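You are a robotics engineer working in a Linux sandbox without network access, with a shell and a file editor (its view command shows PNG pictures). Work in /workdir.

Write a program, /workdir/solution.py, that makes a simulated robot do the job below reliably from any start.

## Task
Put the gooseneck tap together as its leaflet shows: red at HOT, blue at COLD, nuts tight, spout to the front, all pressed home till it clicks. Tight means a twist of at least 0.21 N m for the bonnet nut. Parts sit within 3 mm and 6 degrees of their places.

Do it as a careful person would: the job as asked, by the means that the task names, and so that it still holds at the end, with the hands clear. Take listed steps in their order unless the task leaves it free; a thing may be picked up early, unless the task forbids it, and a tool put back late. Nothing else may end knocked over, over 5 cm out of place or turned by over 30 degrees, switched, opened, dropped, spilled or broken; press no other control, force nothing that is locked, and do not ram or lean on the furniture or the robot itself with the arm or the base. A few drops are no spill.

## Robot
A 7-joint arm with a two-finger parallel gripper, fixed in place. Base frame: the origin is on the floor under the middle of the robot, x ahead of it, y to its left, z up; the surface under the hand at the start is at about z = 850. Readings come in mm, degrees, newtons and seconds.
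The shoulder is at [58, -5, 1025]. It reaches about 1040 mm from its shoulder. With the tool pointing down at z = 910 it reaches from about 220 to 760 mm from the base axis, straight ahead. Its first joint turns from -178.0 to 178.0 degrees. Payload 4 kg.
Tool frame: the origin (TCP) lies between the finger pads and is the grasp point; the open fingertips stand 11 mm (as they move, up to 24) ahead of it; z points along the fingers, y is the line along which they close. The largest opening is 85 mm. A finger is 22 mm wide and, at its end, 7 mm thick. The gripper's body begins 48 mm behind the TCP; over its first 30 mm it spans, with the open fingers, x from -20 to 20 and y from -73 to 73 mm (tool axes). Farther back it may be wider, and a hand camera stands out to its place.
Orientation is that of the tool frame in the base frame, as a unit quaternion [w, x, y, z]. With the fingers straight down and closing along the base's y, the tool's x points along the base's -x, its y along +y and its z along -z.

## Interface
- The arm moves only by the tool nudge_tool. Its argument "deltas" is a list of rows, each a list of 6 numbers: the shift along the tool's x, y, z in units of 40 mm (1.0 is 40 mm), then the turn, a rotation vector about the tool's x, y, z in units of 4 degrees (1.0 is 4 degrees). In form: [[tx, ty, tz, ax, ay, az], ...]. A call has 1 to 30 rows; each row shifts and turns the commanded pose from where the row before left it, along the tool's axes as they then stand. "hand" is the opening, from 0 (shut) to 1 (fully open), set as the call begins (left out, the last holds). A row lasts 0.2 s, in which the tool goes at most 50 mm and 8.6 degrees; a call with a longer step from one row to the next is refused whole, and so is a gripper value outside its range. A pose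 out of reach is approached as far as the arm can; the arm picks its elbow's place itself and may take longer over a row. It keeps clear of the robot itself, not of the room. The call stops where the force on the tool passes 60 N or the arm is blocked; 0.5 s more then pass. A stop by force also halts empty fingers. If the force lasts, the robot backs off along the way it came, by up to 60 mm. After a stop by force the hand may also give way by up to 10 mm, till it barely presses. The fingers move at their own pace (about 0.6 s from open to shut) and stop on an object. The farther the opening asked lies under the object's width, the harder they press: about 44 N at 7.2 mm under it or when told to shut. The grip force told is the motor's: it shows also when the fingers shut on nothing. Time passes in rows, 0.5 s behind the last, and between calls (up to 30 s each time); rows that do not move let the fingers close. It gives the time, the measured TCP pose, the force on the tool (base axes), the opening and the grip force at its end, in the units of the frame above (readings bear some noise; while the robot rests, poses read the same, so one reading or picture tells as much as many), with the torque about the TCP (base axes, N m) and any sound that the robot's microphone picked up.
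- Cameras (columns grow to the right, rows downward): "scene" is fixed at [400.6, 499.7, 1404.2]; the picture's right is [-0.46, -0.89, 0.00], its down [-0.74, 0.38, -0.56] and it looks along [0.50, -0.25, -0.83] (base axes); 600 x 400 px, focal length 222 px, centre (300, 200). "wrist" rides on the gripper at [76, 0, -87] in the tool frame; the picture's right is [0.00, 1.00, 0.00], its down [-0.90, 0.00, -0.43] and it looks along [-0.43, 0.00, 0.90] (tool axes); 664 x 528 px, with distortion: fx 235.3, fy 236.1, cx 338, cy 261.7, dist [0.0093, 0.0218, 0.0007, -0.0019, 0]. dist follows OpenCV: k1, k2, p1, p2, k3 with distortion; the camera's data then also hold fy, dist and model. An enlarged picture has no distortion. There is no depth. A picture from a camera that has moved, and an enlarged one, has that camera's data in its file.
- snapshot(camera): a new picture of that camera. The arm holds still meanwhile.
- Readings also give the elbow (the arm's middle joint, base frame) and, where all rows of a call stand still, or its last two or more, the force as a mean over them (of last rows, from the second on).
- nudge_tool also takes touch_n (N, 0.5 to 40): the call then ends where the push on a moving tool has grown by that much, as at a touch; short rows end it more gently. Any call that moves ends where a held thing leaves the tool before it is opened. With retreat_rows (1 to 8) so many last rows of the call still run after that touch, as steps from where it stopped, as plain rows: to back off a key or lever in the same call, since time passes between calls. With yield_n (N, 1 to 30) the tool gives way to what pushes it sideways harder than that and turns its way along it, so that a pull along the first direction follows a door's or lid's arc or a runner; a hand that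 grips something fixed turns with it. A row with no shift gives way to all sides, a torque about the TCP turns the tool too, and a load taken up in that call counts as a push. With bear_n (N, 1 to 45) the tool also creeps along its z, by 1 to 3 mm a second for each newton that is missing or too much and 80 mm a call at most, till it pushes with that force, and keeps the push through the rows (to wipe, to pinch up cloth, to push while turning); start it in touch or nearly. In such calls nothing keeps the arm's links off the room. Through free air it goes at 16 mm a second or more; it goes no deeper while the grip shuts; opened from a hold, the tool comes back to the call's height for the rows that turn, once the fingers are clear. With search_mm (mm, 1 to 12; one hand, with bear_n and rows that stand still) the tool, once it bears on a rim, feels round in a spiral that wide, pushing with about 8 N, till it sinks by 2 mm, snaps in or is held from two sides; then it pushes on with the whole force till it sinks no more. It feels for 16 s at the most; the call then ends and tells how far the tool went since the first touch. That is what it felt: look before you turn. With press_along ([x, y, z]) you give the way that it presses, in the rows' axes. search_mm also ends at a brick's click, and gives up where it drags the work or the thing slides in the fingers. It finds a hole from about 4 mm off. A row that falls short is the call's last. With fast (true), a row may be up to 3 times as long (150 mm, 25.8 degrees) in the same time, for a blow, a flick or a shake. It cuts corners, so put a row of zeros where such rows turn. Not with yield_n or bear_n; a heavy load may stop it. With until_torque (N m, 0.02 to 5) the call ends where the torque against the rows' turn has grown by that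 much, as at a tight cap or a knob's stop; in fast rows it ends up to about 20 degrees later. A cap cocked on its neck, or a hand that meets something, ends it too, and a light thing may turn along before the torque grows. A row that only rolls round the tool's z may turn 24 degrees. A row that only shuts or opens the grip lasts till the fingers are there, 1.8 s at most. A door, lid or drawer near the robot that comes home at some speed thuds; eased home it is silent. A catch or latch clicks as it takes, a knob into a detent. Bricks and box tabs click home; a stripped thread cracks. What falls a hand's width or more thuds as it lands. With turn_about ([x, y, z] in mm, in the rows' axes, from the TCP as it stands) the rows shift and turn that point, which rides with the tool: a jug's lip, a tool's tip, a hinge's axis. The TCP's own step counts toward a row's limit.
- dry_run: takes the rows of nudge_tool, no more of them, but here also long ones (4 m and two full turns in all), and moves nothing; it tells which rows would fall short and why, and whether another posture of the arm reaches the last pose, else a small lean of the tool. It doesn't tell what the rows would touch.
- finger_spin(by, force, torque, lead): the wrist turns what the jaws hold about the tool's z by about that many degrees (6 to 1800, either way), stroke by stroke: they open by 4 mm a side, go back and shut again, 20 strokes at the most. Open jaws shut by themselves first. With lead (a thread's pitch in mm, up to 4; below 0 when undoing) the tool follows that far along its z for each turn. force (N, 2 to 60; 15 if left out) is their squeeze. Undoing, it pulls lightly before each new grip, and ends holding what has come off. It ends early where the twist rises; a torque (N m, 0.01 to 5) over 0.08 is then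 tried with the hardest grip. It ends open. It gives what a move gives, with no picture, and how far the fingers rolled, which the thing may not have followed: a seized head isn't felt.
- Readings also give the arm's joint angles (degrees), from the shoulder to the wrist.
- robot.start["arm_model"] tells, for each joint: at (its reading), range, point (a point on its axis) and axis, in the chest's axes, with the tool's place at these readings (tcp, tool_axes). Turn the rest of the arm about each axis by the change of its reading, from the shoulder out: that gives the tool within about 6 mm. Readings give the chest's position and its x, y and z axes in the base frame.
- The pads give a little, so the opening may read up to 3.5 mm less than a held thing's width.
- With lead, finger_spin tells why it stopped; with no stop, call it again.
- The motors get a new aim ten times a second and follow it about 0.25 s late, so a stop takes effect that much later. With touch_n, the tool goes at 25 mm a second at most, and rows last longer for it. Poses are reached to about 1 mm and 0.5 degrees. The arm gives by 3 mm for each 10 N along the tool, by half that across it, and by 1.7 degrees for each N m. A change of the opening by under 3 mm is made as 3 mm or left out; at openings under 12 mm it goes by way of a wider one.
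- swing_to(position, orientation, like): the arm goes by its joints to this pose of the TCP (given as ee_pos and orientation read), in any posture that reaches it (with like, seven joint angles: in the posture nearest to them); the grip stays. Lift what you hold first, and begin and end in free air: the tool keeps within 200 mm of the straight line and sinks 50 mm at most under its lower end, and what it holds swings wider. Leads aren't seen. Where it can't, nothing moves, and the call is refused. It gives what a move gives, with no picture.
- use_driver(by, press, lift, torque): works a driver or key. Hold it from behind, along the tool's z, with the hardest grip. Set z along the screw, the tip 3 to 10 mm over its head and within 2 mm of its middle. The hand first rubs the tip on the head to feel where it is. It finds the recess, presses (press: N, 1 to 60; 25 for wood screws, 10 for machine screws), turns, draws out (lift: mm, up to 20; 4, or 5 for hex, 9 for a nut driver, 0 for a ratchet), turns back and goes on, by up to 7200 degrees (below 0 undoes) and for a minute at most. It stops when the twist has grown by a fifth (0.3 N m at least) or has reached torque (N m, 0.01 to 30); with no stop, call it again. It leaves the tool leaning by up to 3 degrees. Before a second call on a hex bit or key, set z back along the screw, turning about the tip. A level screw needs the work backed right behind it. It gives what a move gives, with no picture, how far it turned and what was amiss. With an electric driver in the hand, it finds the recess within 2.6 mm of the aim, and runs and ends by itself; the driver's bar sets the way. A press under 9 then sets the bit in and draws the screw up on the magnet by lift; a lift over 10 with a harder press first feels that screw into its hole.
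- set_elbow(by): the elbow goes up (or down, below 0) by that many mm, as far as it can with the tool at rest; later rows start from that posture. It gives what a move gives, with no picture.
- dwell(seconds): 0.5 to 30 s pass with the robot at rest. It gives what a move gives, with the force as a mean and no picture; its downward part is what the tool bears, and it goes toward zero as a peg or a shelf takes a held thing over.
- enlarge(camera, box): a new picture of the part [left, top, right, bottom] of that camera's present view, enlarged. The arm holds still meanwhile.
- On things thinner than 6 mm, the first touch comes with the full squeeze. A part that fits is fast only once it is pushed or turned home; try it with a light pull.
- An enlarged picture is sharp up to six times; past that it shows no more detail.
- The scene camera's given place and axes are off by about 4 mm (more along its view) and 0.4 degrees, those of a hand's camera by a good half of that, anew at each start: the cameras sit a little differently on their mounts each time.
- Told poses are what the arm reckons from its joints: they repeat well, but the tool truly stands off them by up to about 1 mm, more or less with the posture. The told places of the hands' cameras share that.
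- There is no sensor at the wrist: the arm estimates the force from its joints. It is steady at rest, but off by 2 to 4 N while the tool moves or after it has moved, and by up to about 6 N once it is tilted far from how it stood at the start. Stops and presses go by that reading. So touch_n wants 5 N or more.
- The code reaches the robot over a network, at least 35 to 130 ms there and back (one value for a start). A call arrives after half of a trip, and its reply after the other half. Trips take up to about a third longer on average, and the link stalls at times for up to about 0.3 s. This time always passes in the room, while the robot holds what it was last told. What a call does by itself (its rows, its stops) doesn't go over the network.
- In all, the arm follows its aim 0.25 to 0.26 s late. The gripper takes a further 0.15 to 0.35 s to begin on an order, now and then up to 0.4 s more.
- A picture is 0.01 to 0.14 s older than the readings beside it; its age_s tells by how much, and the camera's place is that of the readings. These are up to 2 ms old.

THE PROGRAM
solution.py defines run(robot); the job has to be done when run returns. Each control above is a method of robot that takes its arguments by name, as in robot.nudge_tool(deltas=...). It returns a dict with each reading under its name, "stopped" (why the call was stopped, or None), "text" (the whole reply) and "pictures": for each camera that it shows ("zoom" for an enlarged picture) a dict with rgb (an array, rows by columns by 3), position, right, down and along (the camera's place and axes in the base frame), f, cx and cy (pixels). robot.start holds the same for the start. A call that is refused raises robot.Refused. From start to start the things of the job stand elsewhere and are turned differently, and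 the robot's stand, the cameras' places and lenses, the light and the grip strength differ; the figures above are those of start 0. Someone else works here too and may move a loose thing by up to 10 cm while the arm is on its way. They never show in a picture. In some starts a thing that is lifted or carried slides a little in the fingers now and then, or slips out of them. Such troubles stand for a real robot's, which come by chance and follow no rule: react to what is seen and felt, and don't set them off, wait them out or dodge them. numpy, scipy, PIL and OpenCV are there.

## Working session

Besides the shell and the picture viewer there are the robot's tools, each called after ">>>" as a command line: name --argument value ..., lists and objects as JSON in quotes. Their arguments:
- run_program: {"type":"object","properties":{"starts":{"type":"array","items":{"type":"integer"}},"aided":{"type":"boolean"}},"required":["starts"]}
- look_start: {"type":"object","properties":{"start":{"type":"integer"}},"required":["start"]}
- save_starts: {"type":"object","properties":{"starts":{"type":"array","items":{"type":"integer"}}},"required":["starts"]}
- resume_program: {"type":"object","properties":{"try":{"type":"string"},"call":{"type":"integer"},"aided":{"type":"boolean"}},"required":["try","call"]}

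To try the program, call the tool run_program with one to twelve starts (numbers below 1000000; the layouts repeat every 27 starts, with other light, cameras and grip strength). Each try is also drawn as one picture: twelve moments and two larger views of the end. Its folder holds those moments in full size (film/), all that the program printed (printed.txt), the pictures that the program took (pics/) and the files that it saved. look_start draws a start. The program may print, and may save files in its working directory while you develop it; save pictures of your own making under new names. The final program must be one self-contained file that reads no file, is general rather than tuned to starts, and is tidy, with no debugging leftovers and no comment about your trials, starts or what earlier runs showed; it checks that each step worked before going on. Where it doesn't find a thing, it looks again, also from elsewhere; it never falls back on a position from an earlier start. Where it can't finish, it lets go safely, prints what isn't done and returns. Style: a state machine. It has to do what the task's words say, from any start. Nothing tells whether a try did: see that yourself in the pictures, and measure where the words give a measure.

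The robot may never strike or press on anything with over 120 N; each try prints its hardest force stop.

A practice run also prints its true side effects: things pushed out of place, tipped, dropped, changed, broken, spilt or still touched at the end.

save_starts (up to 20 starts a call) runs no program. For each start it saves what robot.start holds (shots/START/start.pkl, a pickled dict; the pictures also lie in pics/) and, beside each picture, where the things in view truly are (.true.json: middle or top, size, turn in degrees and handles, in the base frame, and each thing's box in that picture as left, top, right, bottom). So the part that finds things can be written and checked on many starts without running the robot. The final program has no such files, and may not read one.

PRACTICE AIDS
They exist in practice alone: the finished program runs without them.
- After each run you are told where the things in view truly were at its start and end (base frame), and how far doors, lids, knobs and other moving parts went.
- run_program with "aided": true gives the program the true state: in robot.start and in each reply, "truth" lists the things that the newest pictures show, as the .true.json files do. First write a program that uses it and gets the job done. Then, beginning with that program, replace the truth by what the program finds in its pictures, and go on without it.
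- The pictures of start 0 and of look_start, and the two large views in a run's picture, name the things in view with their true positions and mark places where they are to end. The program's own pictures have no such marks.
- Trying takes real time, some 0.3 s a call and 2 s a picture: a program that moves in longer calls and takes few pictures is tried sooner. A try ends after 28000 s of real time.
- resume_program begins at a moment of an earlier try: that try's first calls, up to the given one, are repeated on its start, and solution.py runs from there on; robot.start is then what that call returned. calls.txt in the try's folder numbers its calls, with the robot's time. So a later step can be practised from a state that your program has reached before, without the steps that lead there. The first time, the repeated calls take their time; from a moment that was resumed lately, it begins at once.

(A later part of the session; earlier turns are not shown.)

View /workdir/dev/m1.png

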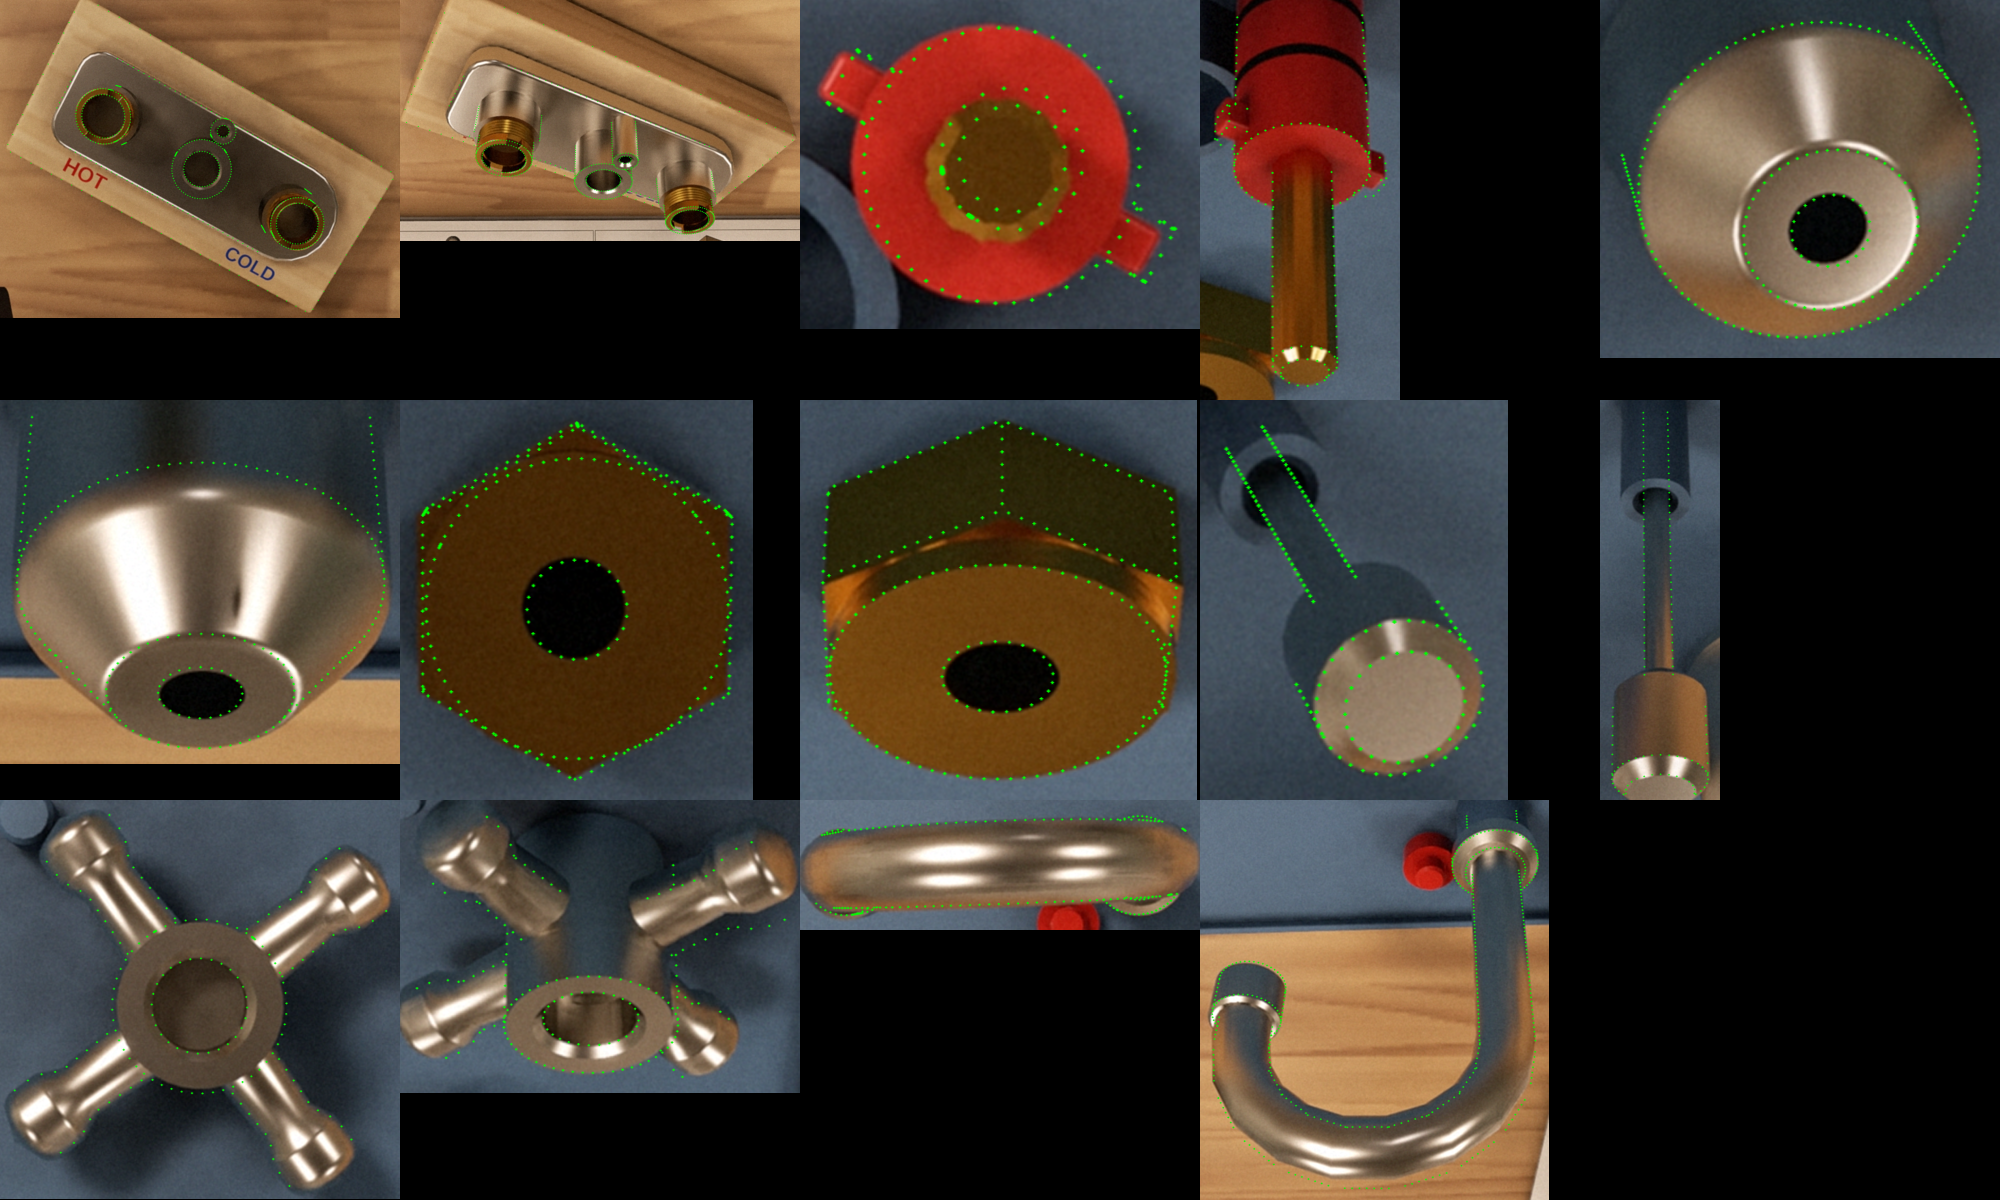

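```bash
cd /workdir; ls; ls dev src; wc -l src/*.py dev/*.py; cat src/a_geometry.py
```

```text
dev
pics
runs
shots
solution.py
src
start0
dev:
__pycache__
arm0.py
base.py
cal1.py
cal2.py
cal3.py
cal4.py
cal5.py
lib.py
m1.png
m2.png
m3.png
m4.png
meas.py
meas2.py
mont.py
mounts.pkl
t1.py
vis0.py

src:
a_geometry.py
b_models.py
c_vision.py
  225 src/a_geometry.py
  103 src/b_models.py
  174 src/c_vision.py
   98 dev/arm0.py
   30 dev/base.py
   21 dev/cal1.py
   32 dev/cal2.py
    7 dev/cal3.py
    9 dev/cal4.py
   17 dev/cal5.py
   56 dev/lib.py
   27 dev/meas.py
    7 dev/meas2.py
   14 dev/mont.py
   11 dev/t1.py
   62 dev/vis0.py
  893 total
"""Assembles the gooseneck tap in the order of its leaflet.

Parts are found by fitting their edges in pictures of the hand camera, carried on paths that are
checked against a model of the bench, and pressed or screwed home by feel. The job itself is the
state machine in class Job. Lengths are in mm, angles in degrees and forces in newtons.
"""
import functools
import itertools

import cv2
import numpy as np
from scipy.optimize import least_squares
from scipy.spatial.transform import Rotation

# ---------------------------------------------------------------------------------------------
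# Geometry
# ---------------------------------------------------------------------------------------------

X_AXIS, Y_AXIS, UP = np.eye(3)


def norm(v):
    return np.linalg.norm(v, axis=-1)


def unit(v):
    v = np.asarray(v, float)
    return v / np.maximum(norm(v), 1e-9)[..., None]


def rot(vector):
    return Rotation.from_rotvec(np.array(vector, float), degrees=True).as_matrix()


def rotvec(R):
    return Rotation.from_matrix(R).as_rotvec(degrees=True)


def wrap(angle, period=360):
    return (angle + period / 2) % period - period / 2


def heading(v):
    return np.degrees(np.arctan2(v[1], v[0]))


def level(angle):
    """The horizontal unit vector(s) at that heading."""
    a = np.radians(angle)
    return np.stack([np.cos(a), np.sin(a), 0 * a], -1)


def angle_between(a, b):
    return np.degrees(np.arccos(np.clip(unit(a) @ unit(b), -1, 1)))


def rotation_onto(a, b):
    """The least rotation that takes direction a to direction b."""
    axis = np.cross(a, b)
    return rot(unit(axis if norm(axis) > 1e-9 else X_AXIS) * angle_between(a, b))


def pointing_down(yaw, pitch=0):
    """Tool axes with the fingers down, then pitched toward the heading `yaw`."""
    return rot(UP * yaw) @ rot(-Y_AXIS * pitch) @ np.diag([-1., 1., -1.])


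def disc(radius, step):
    """A horizontal grid of shifts within a radius."""
    ticks = np.arange(-int(radius / step), int(radius / step) + 1) * step
    grid = np.array([(x, y, 0.) for x in ticks for y in ticks])
    return grid[norm(grid) <= radius + 1e-6]


class Pose:
    def __init__(self, p=(0, 0, 0), R=np.eye(3)):
        self.p, self.R = np.array(p, float), R

    def __matmul__(self, other):
        if isinstance(other, Pose):
            return Pose(self.p + self.R @ other.p, self.R @ other.R)
        return np.asarray(other) @ self.R.T + self.p

    def local(self, points):
        return (points - self.p) @ self.R

    def inverse(self):
        return Pose(-self.p @ self.R, self.R.T)

    def shifted(self, v):
        return Pose(self.p + v, self.R)

    def turned(self, R, about=None):
        about = self.p if about is None else about
        return Pose(about + R @ (self.p - about), R @ self.R)

    @property
    def axis(self):
        return self.R[:, 2]

    @property
    def yaw(self):
        return heading(self.R[:, 1]) - 90

    @property
    def tilt(self):
        return angle_between(self.axis, UP)


def spun(angle, p=(0, 0, 0)):
    return Pose(p, rot(UP * angle))


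def polyline(corners, spacing=1.5):
    """Points along straight edges, with their tangents."""
    points, tangents = [], []
    for a, b in zip(np.array(corners[:-1], float), np.array(corners[1:], float)):
        n = max(1, int(norm(b - a) / spacing))
        points.append(a + (b - a) * ((np.arange(n) + .5) / n)[:, None])
        tangents.append(np.tile(unit(b - a), (n, 1)))
    return np.vstack(points), np.vstack(tangents)


def joined(curves):
    curves = list(curves) + [(np.zeros((0, 3)), np.zeros((0, 3)))]
    return np.vstack([c[0] for c in curves]), np.vstack([c[1] for c in curves])


class Box:
    """A box that hides and obstructs, but has no edges to be matched."""

    def __init__(self, xs, ys, zs, frame=Pose()):
        spans = np.sort(np.array([xs, ys, zs], float))
        self.half = (spans[:, 1] - spans[:, 0]) / 2
        self.frame = frame @ Pose(spans.mean(1))
        self.corners = self.frame @ (np.array(list(itertools.product((-1, 1), repeat=3))) * self.half)
        self.paint = None

    def contains(self, points):
        return (np.abs(self.frame.local(points)) < self.half).all(-1)

    def edges(self, eye):
        return []

    def surface(self, spacing):
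        ticks = [np.linspace(-h, h, int(2 * h / spacing / 1.5) + 2) for h in self.half]
        grid = np.stack(np.meshgrid(*ticks), -1).reshape(-1, 3)
        return self.frame @ grid[(np.abs(grid) > self.half - 1e-6).any(1)]


class Turned:
    """A solid of revolution, or a prism of `sides` flats, given by its (radius, height) profile.

    The profile runs up the outside and on into the bore. `rims` are the indices of its corners
    that show as edges."""
    CELL = 0.1

    def __init__(self, profile, rims=(), at=(0, 0, 0), axis=UP, sides=0, paint=None):
        self.profile = np.array(profile, float)
        self.frame = Pose(at, rotation_onto(UP, unit(axis)))
        self.sides, self.paint = sides, paint
        self.foot = self.profile[:, 1].min() - 1
        outline = [(-1, profile[0][1])] + list(profile) + [(-1, profile[-1][1])]
        outline = np.round((np.array(outline) - (0, self.foot)) / self.CELL).astype(np.int32)
        section = cv2.fillPoly(np.zeros(outline.max(0)[::-1] + 10, np.uint8), [outline], 1)
        self.section = cv2.erode(section, np.ones((5, 5), np.uint8)) > 0
        self.creases = [self.ring(*profile[i]) for i in rims]
        if sides:
            (r, low), (_, high) = profile[0], profile[1]
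            self.creases += [polyline([c + UP * low, c + UP * high]) for c in self.polygon(r)[1:]]

    def polygon(self, r):
        return level((np.arange(self.sides + 1) + .5) * 360 / self.sides) * r / np.cos(np.pi / self.sides)

    def ring(self, r, h, spacing=1.2):
        if self.sides:
            return polyline(self.polygon(r) + UP * h, spacing)
        angles = np.linspace(0, 360, max(8, int(2 * np.pi * r / spacing)), endpoint=False)
        return level(angles) * r + UP * h, level(angles + 90)

    def contains(self, points):
        q = self.frame.local(points)
        if self.sides:
            r = (q @ level(np.arange(self.sides) * 360 / self.sides).T).max(-1)
        else:
            r = np.hypot(q[..., 0], q[..., 1])
        rows, columns = self.section.shape
        return self.section[np.clip((q[..., 2] - self.foot) / self.CELL, 0, rows - 1).astype(int),
                            np.minimum(r / self.CELL, columns - 1).astype(int)]

    def edges(self, eye):
        """Creases, and the outlines of the walls as they are seen from `eye`."""
        curves, eye = list(self.creases), self.frame.local(eye)
        for (r0, h0), (r1, h1) in zip(self.profile[:-1], self.profile[1:]):
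            if h1 - h0 < 3 or self.sides:
                continue
            cosine = (r0 + (r1 - r0) / (h1 - h0) * (eye[2] - h0)) / max(norm(eye[:2]), 1e-6)
            if abs(cosine) < 0.97:
                for side in (-1, 1):
                    out = level(heading(eye) + side * np.degrees(np.arccos(cosine)))
                    curves.append(polyline([out * r0 + UP * h0, out * r1 + UP * h1]))
        return [(self.frame @ p, t @ self.frame.R.T) for p, t in curves]

    def surface(self, spacing):
        rings = [self.ring(r, h, spacing)[0] for r, h in self.profile]
        for a, b in zip(self.profile[:-1], self.profile[1:]):
            steps = np.linspace(a, b, int(norm(b - a) / spacing) + 2)[1:-1]
            rings += [self.ring(r, h, spacing)[0] for r, h in steps]
        return self.frame @ np.vstack(rings)


class Shape:
    """A rigid thing made of solids, with further edges given as lines."""

    def __init__(self, solids, lines=()):
        self.solids, self.lines = solids, list(lines)
        self.surface = np.vstack([s.surface(4) for s in solids])
        self.middle = (self.surface.min(0) + self.surface.max(0)) / 2
        self.radius = norm(self.surface - self.middle).max()

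    def contains(self, points):
        return np.any([s.contains(points) for s in self.solids], 0)

    def edges(self, eye):
        return joined(self.lines + [c for s in self.solids for c in s.edges(eye)])
```

```bash
cd /workdir; cat src/b_models.py; cat src/c_vision.py
```

```text
# ---------------------------------------------------------------------------------------------
# The parts of the tap, and the hand. A part's z axis points up when it is assembled. The tap
# body's x runs from HOT to COLD, and its front is toward -y.
# ---------------------------------------------------------------------------------------------

SEAT_SPACING = 51
GUIDE_OFFSET = 20.5
TRAY_FLOOR = 5


def body_shape():
    seat = [(15, 40), (15, 58), (12.4, 58), (12.4, 70), (9.7, 70), (9.7, 42)]
    solids = [Turned(seat, (3, 4), at=(side * SEAT_SPACING, 0, 0)) for side in (-1, 1)]
    solids += [Turned([(14, 40), (14, 64), (9.4, 64), (8.4, 63), (8.4, 42)], (1, 3)),
               Turned([(5.9, 40), (5.9, 66), (3.9, 66), (2.7, 65), (2.7, 42)], (1, 3), at=(0, GUIDE_OFFSET, 0)),
               Box((-95, 95), (-45, 45), (0, 27.5)), Box((-70, 60), (-25, 25), (27.5, 39))]
    plate = [polyline([(-64, y, 40), (50, y, 40)], 3) for y in (-26, 26)] + [polyline([(-78, -12, 40), (-78, 12, 40)], 3)]
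    block = polyline([(-95, -45, 28), (95, -45, 28), (95, 45, 28), (-95, 45, 28), (-95, -45, 28)], 6)
    return Shape(solids, plate + [block])


def cartridge_shape(colour):
    lugs = [Turned([(2, 8.5), (2, 12)], (1,), at=(0, 0, 27), axis=side * Y_AXIS, sides=4, paint=colour)
            for side in (-1, 1)]
    return Shape([Turned([(8, 0), (9, 1), (9, 30)], (2,), paint=colour),
                  Turned([(3.9, 30), (3.9, 60.8), (2.9, 62)], (1, 2), paint="metal")] + lugs)


def handle_shape():
    arm = [(3.6, 9), (3.2, 18.5), (4.7, 21.5), (4.7, 25.5), (2.5, 27.6)]
    hub = Turned([(10, 0), (10, 24), (6.6, 24), (5.5, 23), (5.5, 18)], (1, 3), paint="metal")
    return Shape([hub] + [Turned(arm, at=(0, 0, 14), axis=level(a), paint="metal") for a in (0., 90., 180., 270.)])


def spout_shape():
    bend = [np.array([0, -34 + 34 * np.cos(a), 99 + 34 * np.sin(a)]) for a in np.linspace(0, np.pi, 10)]
    solids = [Turned([(8, 0), (8, 22), (13, 22), (13, 27), (9, 30), (7, 30), (7, 99)], (3, 4)),
              Turned([(9, 77), (9, 89), (7, 90), (7, 99)], (0, 1), at=(0, -68, 0))]
    return Shape(solids + [Turned([(7, 0), (7, norm(b - a))], at=a, axis=b - a, paint="metal")
                           for a, b in zip(bend[:-1], bend[1:])])


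def button_shape(colour):
    return Shape([Turned([(4.3, 0), (5, .7), (5, 5), (9, 5), (9, 13.5), (7.5, 15)], (1, 3, 4, 5), paint=colour)])


BODY = body_shape()
NUT = Shape([Turned([(15, 0), (15, 10.5)], (0, 1), sides=6),
             Turned([(14.5, 10.5), (14.5, 14), (4.8, 14), (4.8, 10.6)], (1, 2), paint="metal")])
BELL = Shape([Turned([(23, 0), (21.5, 3), (21.5, 30), (10.5, 45), (4.7, 45), (4.7, 40)], (2, 3, 4), paint="metal")])
ROD = Shape([Turned([(2.2, 0), (2.2, 60), (7, 63), (7, 76), (5, 78)], (3, 4), paint="metal")])
HANDLE, SPOUT = handle_shape(), spout_shape()

CAMERA_AT = np.array([76, 0, -86.5])
CAMERA_AXES = np.array([[0, 1, 0], [-.9003, 0, -.4352], [-.4352, 0, .9003]]).T
FULL_OPENING = 85
PAD_HALF_WIDTH = 11


def fingertip(opening):
    """How far the fingertips stand ahead of the TCP; they move on an arc."""
    return np.sqrt(57.5 ** 2 - (opening / 2 - 5.7) ** 2) - 33


class Hand:
    """The gripper, its camera and the wrist as boxes in the tool frame."""

    def __init__(self, opening):
        w, tip = opening / 2, fingertip(opening)
        self.solids = [Box((-20, 20), (-38, 38), (-80, -48)), Box((-38, 38), (-38, 38), (-140, -76)),
                       Box((-58, -30), (-17, 17), (-135, -98)), Box((-47, 47), (-47, 47), (-355, -136)),
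                       Box((-22, 22), (-22, 22), (-25, 1), Pose(CAMERA_AT, CAMERA_AXES)),
                       Box((30, 85), (-12, 12), (-135, -98)), Box((40, 100), (-47, 47), (-185, -140))]
        for s in (-1, 1):
            self.solids += [Box((-11, 11), (s * w, s * (w + 7.5)), (tip - 38, tip)),
                            Box((-8, 8), (s * w, s * (w + 16)), (tip - 38, tip - 7)),
                            Box((-14, 14), (s * w, s * (w + 24)), (tip - 55, tip - 32)),
                            Box((-20, 20), (s * w, s * min(w + 34, 73)), (-80, tip - 44)),
                            Box((-14, 14), (s * 30, s * 70), (-92, tip - 64))]
        self.corners = np.vstack([b.corners for b in self.solids])
        self.axes = np.hstack([b.frame.R for b in self.solids])
        self.centres = np.hstack([b.frame.p @ b.frame.R for b in self.solids])
        self.halves = np.hstack([b.half for b in self.solids])
        self.middle, self.radius = np.zeros(3), 120

    def contains(self, points):
        return np.any([b.contains(points) for b in self.solids], 0)

    def distance(self, points):
        """The least distance of these points from the hand; below zero inside of it."""
        if not len(points):
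            return np.inf
        beyond = (np.abs(points @ self.axes - self.centres) - self.halves).reshape(-1, 3)
        worst = np.maximum(np.maximum(beyond[:, 0], beyond[:, 1]), beyond[:, 2])
        least = worst.min()
        return least if least <= 0 else norm(np.maximum(beyond[worst <= least * 1.74], 0)).min()


@functools.lru_cache(None)
def hand_at(opening):
    return Hand(opening)


# ---------------------------------------------------------------------------------------------
# Vision: edges of a shape are matched with edges in pictures
# ---------------------------------------------------------------------------------------------

class View:
    """An undistorted picture, with the pose of its camera and of the tool when it was taken."""

    def __init__(self, picture, camera, tool, opening):
        self.rgb, self.f = picture["rgb"], picture["f"]
        self.centre = np.array([picture["cx"], picture["cy"]])
        self.size = np.array(self.rgb.shape[1::-1])
        self.camera, self.tool, self.hand = camera, tool, hand_at(round(opening))
        self.image = np.sqrt(self.rgb.astype(np.float32) * 255)
        self.smooth = cv2.GaussianBlur(self.image, (0, 0), 1.0)
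        self.fields = {}

    def project(self, points):
        q = self.camera.local(points)
        return self.centre + self.f * q[..., :2] / np.maximum(q[..., 2:], 1)

    def on_level(self, pixels, z):
        """Where the rays through these pixels meet the height z."""
        flat = (np.asarray(pixels, float) - self.centre) / self.f
        rays = np.concatenate([flat, np.ones_like(flat[..., :1])], -1) @ self.camera.R.T
        return self.camera.p + rays * (z - self.camera.p[2]) / np.minimum(rays[..., 2:], -1e-3)

    def inside(self, pixels, margin=4):
        return ((pixels > margin) & (pixels < self.size - 1 - margin)).all(-1)

    def pixels_per_mm(self, point):
        return self.f / max(self.camera.local(point)[2], 1)

    @staticmethod
    def sample(image, pixels):
        flat = pixels.reshape(-1, 2).astype(np.float32)
        padded = np.pad(flat, ((0, -len(flat) % 1024), (0, 0))).reshape(-1, 1024, 2)
        values = cv2.remap(image, padded, None, cv2.INTER_LINEAR, borderMode=cv2.BORDER_REPLICATE)
        return values.reshape(padded.size // 2, -1)[:len(flat)].reshape(pixels.shape[:-1] + image.shape[2:])

    def field(self, blur):
        """The doubled direction of the edges at each pixel, near unit length on a clear edge."""
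        blur = 2 ** (round(2 * np.log2(max(blur, 0.7))) / 2)
        if blur not in self.fields:
            image = cv2.GaussianBlur(self.image, (0, 0), blur)
            gx, gy = (cv2.Sobel(image, cv2.CV_32F, *d) * (blur + 0.7) / 8 for d in ((1, 0), (0, 1)))
            xx, yy, xy = (gx * gx).sum(2), (gy * gy).sum(2), (gx * gy).sum(2)
            self.fields[blur] = (np.dstack([xx - yy, 2 * xy]) / (xx + yy + 60)[..., None]).astype(np.float32)
        return self.fields[blur]

    def paints(self):
        """For each paint, how much each pixel looks like it, from 0 to 1."""
        r, g, b = np.log(cv2.GaussianBlur(self.rgb.astype(np.float32), (0, 0), 1.0) + 8).transpose(2, 0, 1)
        return {"red": np.clip((r - g - 0.65 - np.maximum(g - b - 0.3, 0)) / 0.3, 0, 1),
                "blue": np.clip((b - g - 0.33) / 0.15, 0, 1),
                "metal": np.clip((r - b + 0.1) / 0.15, 0, 1)}

    def directions(self, points, tangents):
        pixels = self.project(points)
        return pixels, unit(self.project(points + 0.1 * tangents) - pixels)

    def shows(self, points, things):
        """Which points lie in the picture, hidden neither by the hand nor by one of `things`."""
        seen = self.inside(self.project(points))
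        rays = unit(self.camera.p - points)
        steps = np.r_[np.arange(0.8, 12, 1.2), np.arange(12, 50, 2.5), np.arange(50, 150, 5)]
        samples = points[:, None] + rays[:, None] * steps[:, None]
        for shape, pose in list(things) + [(self.hand, self.tool)]:
            near = seen[:, None] & (norm(samples - pose @ shape.middle) < shape.radius + 1)
            near &= steps < norm(self.camera.p - points)[:, None] - 30
            if near.any():
                seen[np.nonzero(near)[0][shape.contains(pose.local(samples[near]))]] = False
        return seen

    def visible_edges(self, shape, pose, others=()):
        """Points and tangents, in the shape's own frame, of the edges that this view shows."""
        points, tangents = shape.edges(pose.local(self.camera.p))
        seen = self.shows(pose @ points, [(shape, pose), *others])
        return points[seen], tangents[seen]

    def agreement(self, points, tangents, shifts, blur):
        """For each shift of these edges: their summed support in the picture, and their number."""
        along = self.directions(points + shifts.mean(0), tangents)[1]
        pixels = self.project(points + shifts[:, None])
        found = self.sample(self.field(blur * self.pixels_per_mm(points.mean(0) + shifts.mean(0))), pixels)
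        support = found[..., 0] * (along[:, 1] ** 2 - along[:, 0] ** 2) - found[..., 1] * 2 * along.prod(1)
        inside = self.inside(pixels)
        return (support * inside).sum(1), inside.sum(1)

    def nearest_edges(self, points, tangents, reach):
        """Searches across each edge; gives the pixels found, the normals and the edges' weights."""
        pixels, along = self.directions(points, tangents)
        normals = np.c_[-along[:, 1], along[:, 0]]
        steps = np.arange(-reach - 1.5, reach + 1.6, 0.5)
        across = pixels[:, None] + steps[:, None] * normals[:, None]
        profile = sum(self.sample(self.smooth, across + d * along[:, None]) for d in (-1.5, 0, 1.5)) / 3
        slope, steps = norm(profile[:, 2:] - profile[:, :-2]), steps[2:-2]
        before, here, after = slope[:, :-2], slope[:, 1:-1], slope[:, 2:]
        merit = np.where((here >= before) & (here > after), np.sqrt(here) / (1 + (steps / reach) ** 2), 0)
        best = np.arange(len(points)), merit.argmax(1)
        bend = np.minimum(before[best] - 2 * here[best] + after[best], -1e-6)
        offset = steps[best[1]] + np.clip(0.25 * (before[best] - after[best]) / bend, -0.5, 0.5)
        weight = np.clip((here[best] - 2) / 6, 0, 1) * (merit[best] > 0) * self.inside(pixels)
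        return pixels + offset[:, None] * normals, normals, weight


def match(shape, pose, views, shifts, blur, others=(), limit=None):
    """How well the shape fits the views at each shift: about 0 by chance, toward 1 where it is."""
    total, count = np.zeros(len(shifts)), np.zeros(len(shifts))
    for view in views:
        points, tangents = view.visible_edges(shape, pose, others)
        stride = len(points) // limit + 1 if limit else 1
        if len(points):
            support, number = view.agreement(pose @ points[::stride], tangents[::stride] @ pose.R.T, shifts, blur)
            total, count = total + support, count + number
    return total / np.maximum(count, max(0.6 * count.max(), 15))


def quality(shape, pose, views, others=()):
    return match(shape, pose, views, np.zeros((1, 3)), 0.2, others)[0]


def paint_share(shape, pose, views, others=()):
    """The share of the shape's painted faces that has the expected colour in the views."""
    values = []
    for view in views:
        for paint in {s.paint for s in shape.solids} - {None}:
            points = pose @ np.vstack([s.surface(3) for s in shape.solids if s.paint == paint])
            points = points[view.shows(points, [(shape, pose), *others])]
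            if len(points):
                values.append(view.sample(view.paints[paint], view.project(points)))
    return np.concatenate(values).mean() if values else 0.


def refine(shape, pose, views, spread, others=(), reaches=(1.5, 1, 0.6, 0.4), expected=None):
    """Fits the pose to the edges near it. `spread` tells how far it may be from the `expected`
    pose: three lengths along and three angles about that pose's own axes."""
    expected = expected or pose
    prior = np.kron(np.eye(2), expected.R.T) / np.array(spread, float)[:, None]
    for reach in reaches:
        rows, errors = [], []
        for view in views:
            points, tangents = view.visible_edges(shape, pose, others)
            if len(points) < 5:
                continue
            points, scale = pose @ points, view.pixels_per_mm(pose @ shape.middle)
            found, normals, weight = view.nearest_edges(points, tangents @ pose.R.T, max(reach * scale, 1.5))
            pixels = view.project(points)
            slopes = np.stack([((view.project(points + 0.01 * e) - pixels) * normals).sum(1) for e in np.eye(3)], 1)
            slopes *= 100 / scale
            weight = np.sqrt(weight * min(1, 40 / len(points))) / np.hypot(0.1, 0.5 / scale)
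            rows.append(np.c_[slopes, np.radians(np.cross(points - pose.p, slopes)), weight])
            errors.append(((found - pixels) * normals).sum(1) / scale)
        if not rows:
            break
        rows, errors, step = np.vstack(rows), np.concatenate(errors), np.zeros(6)
        away = prior @ np.r_[expected.p - pose.p, rotvec(expected.R @ pose.R.T)]
        for width in (0.7 * reach, 0.4 * reach, 0.3 * reach, 0.3 * reach):
            weight = rows[:, 6] / np.hypot(1, (errors - rows[:, :6] @ step) / width)
            step = np.linalg.lstsq(np.vstack([rows[:, :6] * weight[:, None], prior]),
                                   np.r_[errors * weight, away], rcond=None)[0]
        pose = pose.turned(rot(step[3:])).shifted(step[:3])
    return pose


def search(shape, guesses, views, radius, step, others=(), keep=1):
    """The best horizontal shifts of the guessed poses within a radius, as (score, pose)."""
    shifts, found = disc(radius, step), []
    for guess in guesses:
        scores = match(shape, guess, views, shifts, 0.45 * step, others, limit=150)
        found.append((scores.max(), guess.shifted(shifts[scores.argmax()])))
    return sorted(found, key=lambda f: -f[0])[:keep]
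```

```bash
cd /workdir; cat dev/arm0.py; cat dev/base.py; cat dev/cal2.py
```

```text
import numpy as np, cv2, os, sys, pickle
from scipy.spatial.transform import Rotation
np.set_printoptions(precision=2,suppress=True,linewidth=170)
UP=np.array([0,0,1.])
CAM_AT=np.array([76,0,-87.])
def unit(v): v=np.asarray(v,float); return v/np.linalg.norm(v)
def rot(v): return Rotation.from_rotvec(v,degrees=True).as_matrix()
def rotvec(R): return Rotation.from_matrix(R).as_rotvec(degrees=True)
def wrap(a,p=360): return (a+p/2)%p-p/2
def heading(v): return np.degrees(np.arctan2(v[1],v[0]))
def level(a): return np.array([np.cos(np.radians(a)),np.sin(np.radians(a)),0])
def down(yaw,pitch=0): return rot([0,0,yaw])@rot([0,-pitch,0])@np.diag([-1.,1,-1])
def tip_ahead(w): return np.sqrt(57.5**2-(w/2-5.7)**2)-33
class Kin:
    def __init__(s,start):
        m=start['arm_model']; s.at=np.array(m['at']); s.range=np.array(m['range']); o=np.array(start['chest position'])
        s.point=np.array(m['point'])+o; s.axis=np.array(m['axis']); s.axis/=np.linalg.norm(s.axis,axis=1)[:,None]
        s.tcp=np.array(m['tcp'])+o; s.R0=np.array(m['tool_axes']).T
    def fk(s,q):
        R=np.eye(3);t=np.zeros(3);P=[];A=[]
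        for r,p,a in zip(rot(s.axis*(q-s.at)[:,None]),s.point,s.axis):
            P.append(R@p+t);A.append(R@a); t=t+R@(p-r@p); R=R@r
        return R@s.tcp+t,R@s.R0,np.array(P),np.array(A)
    def ik(s,p,R,q,n=30):
        q=np.array(q,float)
        for _ in range(n):
            p0,R0,P,A=s.fk(q)
            e=np.r_[(p-p0)/300,np.radians(rotvec(R@R0.T))]
            if np.abs(e).max()<1e-3: return q
            J=np.c_[np.cross(A,p0-P)/300,A].T
            dq=np.degrees(J.T@np.linalg.solve(J@J.T+1e-3*np.eye(6),e))
            q=q+dq*min(1,20/np.abs(dq).max())
        return None
STD=('time_s','ee_pos','orientation','contact_force','moment','gripper_width','finger_force','joint angles','elbow','chest position','chest axes',"joints allow a turn about the tool's z of")
class Arm:
    def __init__(s,robot):
        s.r=robot; s.take(robot.start); s.sync(); s.n=0
        s.kin=Kin(robot.start) if 'arm_model' in robot.start else None
        s.shots=[]
    def take(s,o):
        s.o=o; s.p=np.array(o['ee_pos']); w,x,y,z=o['orientation']; s.R=Rotation.from_quat([x,y,z,w]).as_matrix(); s.q=np.array(o['joint angles']); s.w=o['gripper_width']; s.F=np.array(o['contact_force']); return o
    def sync(s): s.ap,s.aR=s.p.copy(),s.R.copy()
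    def say(s,tag):
        o=s.o
        extra=[l for l in o['text'].split('\n') if l.split(':')[0] not in STD]
        print(f"[{s.r._n-1}] {tag} p={s.p} e={s.p-s.ap}{rotvec(s.R@s.aR.T).round(1)} F={o['contact_force']} M={o['moment']} w={o['gripper_width']}/{o['finger_force']} {o['stopped'] or ''} {extra or ''}",flush=True)
    def call(s,name,tag=None,**kw):
        o=s.take(getattr(s.r,name)(**kw)); s.say(tag or name); s.sync(); return o
    def path(s,p,R,step,astep,spin=None):
        d=rotvec(R@s.aR.T)
        if spin is None: spin=0
        rest=rotvec((rot([0,0,-spin])@R)@s.aR.T)
        n=int(max(1,np.ceil(np.linalg.norm(p-s.ap)/step),np.ceil((abs(spin)+np.linalg.norm(rest))/astep)))
        return [(s.ap+(p-s.ap)*t,rot([0,0,spin*t])@rot(rest*t)@s.aR) for t in np.arange(1,n+1)/n]
    def run(s,poses,tag='go',free=True,**kw):
        for i in range(0,len(poses),30):
            rows=[]
            for p,R in poses[i:i+30]:
                rows.append([float(x) for x in np.r_[s.aR.T@(p-s.ap)/40,rotvec(s.aR.T@R)/4]]); s.ap,s.aR=p,R
            o=s.take(s.r.nudge_tool(deltas=rows,**kw))
            if tag: s.say(tag)
            if o['stopped'] or 'out of reach' in o['text'] or kw.get('bear_n') or kw.get('yield_n'):
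                s.sync(); break
            if free:
                s.ap=s.ap+0.3*(s.p-s.ap); s.aR=rot(0.3*rotvec(s.R@s.aR.T))@s.aR
        return o
    def go(s,p,R=None,step=45,astep=8,spin=None,**kw):
        p=np.array(p,float); R=s.aR if R is None else R
        return s.run(s.path(p,R,step,astep,spin),**kw)
    def fly(s,p,R,**kw):
        p=np.array(p,float)
        d=wrap(heading(R[:,1])-heading(s.aR[:,1])); best=None
        for spin in (d,d-360*np.sign(d)):
            q=s.q
            for pp,RR in s.path(p,R,150,30,spin):
                q=s.kin.ik(pp,RR,q)
                if q is None: break
            if q is not None and (best is None or abs(q[6])<best[0]): best=(abs(q[6]),spin,q)
        o=s.go(p,R,spin=best[1] if best else d,**kw)
        print('   q',s.q,'pred',best and best[2])
        return o
    def still(s,n=1,tag='still',**kw): return s.run([(s.ap,s.aR)]*n,tag,free=False,**kw)
    def grip(s,w,n=1,**kw): return s.still(n,'grip',hand=float(np.clip(w/85,0,1)),**kw)
    def zoom(s,X,half,tag=''):
        v=s.R.T@(np.array(X)-s.p)-CAM_AT; z=v@[-.4328,0,.9014]
        u=338+235.3*v[1]/z; w=261.7+236*(v@[-.9014,0,-.4328])/z; h=min(max(half*235/z,44),260); b=h*664/528
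        u=np.clip(u,b,664-b); w=np.clip(w,h,528-h)
        o=s.r.enlarge(camera='wrist',box=[int(round(b)) for b in (u-b,w-h,u+b,w+h)])
        s.shots.append(dict(tag=tag,pic=o['pictures']['zoom'],p=s.p,R=s.R,q=s.q,w=s.w,X=np.array(X),truth=o.get('truth'),n=s.r._n-1))
        return o
    def save(s): pickle.dump(s.shots,open('shots.pkl','wb'))
def truth(start,name):
    import json
    th={}
    for cam in ('scene','wrist'):
        for t in json.load(open(f'/workdir/shots/{start%27}/pics/000_{cam}.true.json'))['things']:
            if name in t['name']: th[tuple(t['centre'])]=t
    return list(th.values())
import pickle,sys,glob,json,time
for f in sorted(glob.glob('/workdir/src/[a-y]_*.py')): exec(compile(open(f).read(),f,'exec'))
np.set_printoptions(precision=2,suppress=True,linewidth=170)
def draw(v,items,scale=2,crop=True,m=25,others=(),txt=''):
    im=cv2.resize(np.ascontiguousarray(v.rgb[...,::-1]),None,fx=scale,fy=scale,interpolation=cv2.INTER_CUBIC); A=[]
    for sh,pose in items:
        U=(v.project(pose@v.visible_edges(sh,pose,others)[0])+.5)*scale-.5; A.append(U)
        for u in U: cv2.circle(im,(int(u[0]*16),int(u[1]*16)),int(8*scale+4),(0,255,0),-1,cv2.LINE_AA,4)
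    U=np.vstack(A) if A else []
    if crop and len(U):
        lo=np.maximum(U.min(0)-m,0).astype(int); hi=(U.max(0)+m).astype(int); im=im[lo[1]:hi[1],lo[0]:hi[0]].copy()
    return im
def sheet(ims,cols,out,size=None,txt=None):
    if size: ims=[cv2.resize(i,None,fx=size/max(i.shape[:2]),fy=size/max(i.shape[:2]),interpolation=cv2.INTER_AREA) if i.size else np.zeros((9,9,3),np.uint8) for i in ims]
    h=max(i.shape[0] for i in ims); w=max(i.shape[1] for i in ims); M=np.zeros(((len(ims)+cols-1)//cols*h,cols*w,3),np.uint8)
    for k,i in enumerate(ims):
        M[k//cols*h:k//cols*h+i.shape[0],k%cols*w:k%cols*w+i.shape[1]]=i
        if txt: cv2.putText(M,str(txt[k]),(k%cols*w+3,k//cols*h+14),0,.45,(0,255,255),1)
    cv2.imwrite(out,M)
def loadpic(run,n):
    d=json.load(open(f'/workdir/runs/{run}/pics/{n:03d}_zoom.json')); d['rgb']=cv2.imread(f'/workdir/runs/{run}/pics/{n:03d}_zoom.png')[...,::-1].copy(); return d
def mkview(pic,mount,off,w=85):
    told=Pose(np.array(pic['position'])-off,np.array([pic['right'],pic['down'],pic['along']]).T)
    return View(pic,told@Pose(mount[:3],rot(mount[3:])),told@Pose(CAMERA_AT,CAMERA_AXES).inverse(),w)
def truth(start,name):
    th={}
    for cam in ('scene','wrist'):
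        for t in json.load(open(f'/workdir/shots/{start%27}/pics/000_{cam}.true.json'))['things']:
            if name in t['name']: th[tuple(t['centre'])]=t
    return list(th.values())
from vis0 import *
def geom():
    L=[circle([s*51,0,70],r,50) for s in(-1,1) for r in (12.4,9.7)]+[circle([0,0,64],14,50),circle([0,0,63],8.4,50),circle([0,20.5,66],5.9,24),circle([0,20.5,65],2.7,24)]
    return np.vstack([l[0] for l in L]),np.vstack([l[1] for l in L])
P0,T0=geom()
def score(v,P,T):
    gx=cv2.Sobel(v.img,cv2.CV_32F,1,0)/8; gy=cv2.Sobel(v.img,cv2.CV_32F,0,1)/8
    a=(gx*gx-gy*gy).sum(2); b=2*(gx*gy).sum(2); m=(gx*gx+gy*gy).sum(2)+9
    F=cv2.GaussianBlur(np.dstack([a/m,b/m]),(0,0),1.5)
    U=v.project(P); t=v.project(P+.1*T)-U; t/=np.linalg.norm(t,axis=-1)[...,None]
    f=v.sample(U,F); return (f[...,0]*(t[...,1]**2-t[...,0]**2)-2*f[...,1]*t[...,0]*t[...,1]).mean(-1)
mounts={}
for st in (0,5,7,10):
    S=[s for s in pickle.load(open(f'/workdir/runs/006_start{st}/shots.pkl','rb')) if s['tag']=='cal']
    t=truth(st,'tap body')[0]
    V=[View(s['pic']) for s in S]
    x=np.r_[t['centre'][:2],850,t['yaw'],np.zeros(6)]
    def m1(x,v): R=rot([0,0,x[3]]); return P0@R.T+x[:3],T0@R.T
    pts=[]
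    for v in V:
        P,T=m1(x,v); G=np.array([[i,j,0] for i in np.arange(-8,8,.5) for j in np.arange(-8,8,.5)])
        sc=score(v,P[None]+G[:,None],T); y=x[:4].copy(); y[:3]+=G[sc.argmax()]
        y,r=fit([v],m1,y,[1.5,1,.7,.5]); pts.append(v.project(m1(y,v)[0]))
    def model(x,v): v.set(x[4:10]); return m1(x,v)
    pr=lambda x:x[4:10]*[.05,.05,.05,.5,.5,.5]
    x=least_squares(lambda x:np.concatenate([(v.project(model(x,v)[0])-U).ravel()[::7] for v,U in zip(V,pts)]+[pr(x)*20]),x).x
    x,r=fit(V,model,x,[1,.8,.6],pr)
    print(st,x[:4],t['centre'],t['yaw'],x[4:10],np.median(abs(r))); mounts[st]=x
    for v,s in zip(V,S):
        v.set(x[4:]); y,r=fit([v],lambda y,v:m1(np.r_[y[:2],x[2],y[2]],v),x[[0,1,3]],[1,.7,.5]); print((y-x[[0,1,3]])[:2],end='')
    print()
pickle.dump(mounts,open('mounts.pkl','wb'))
```

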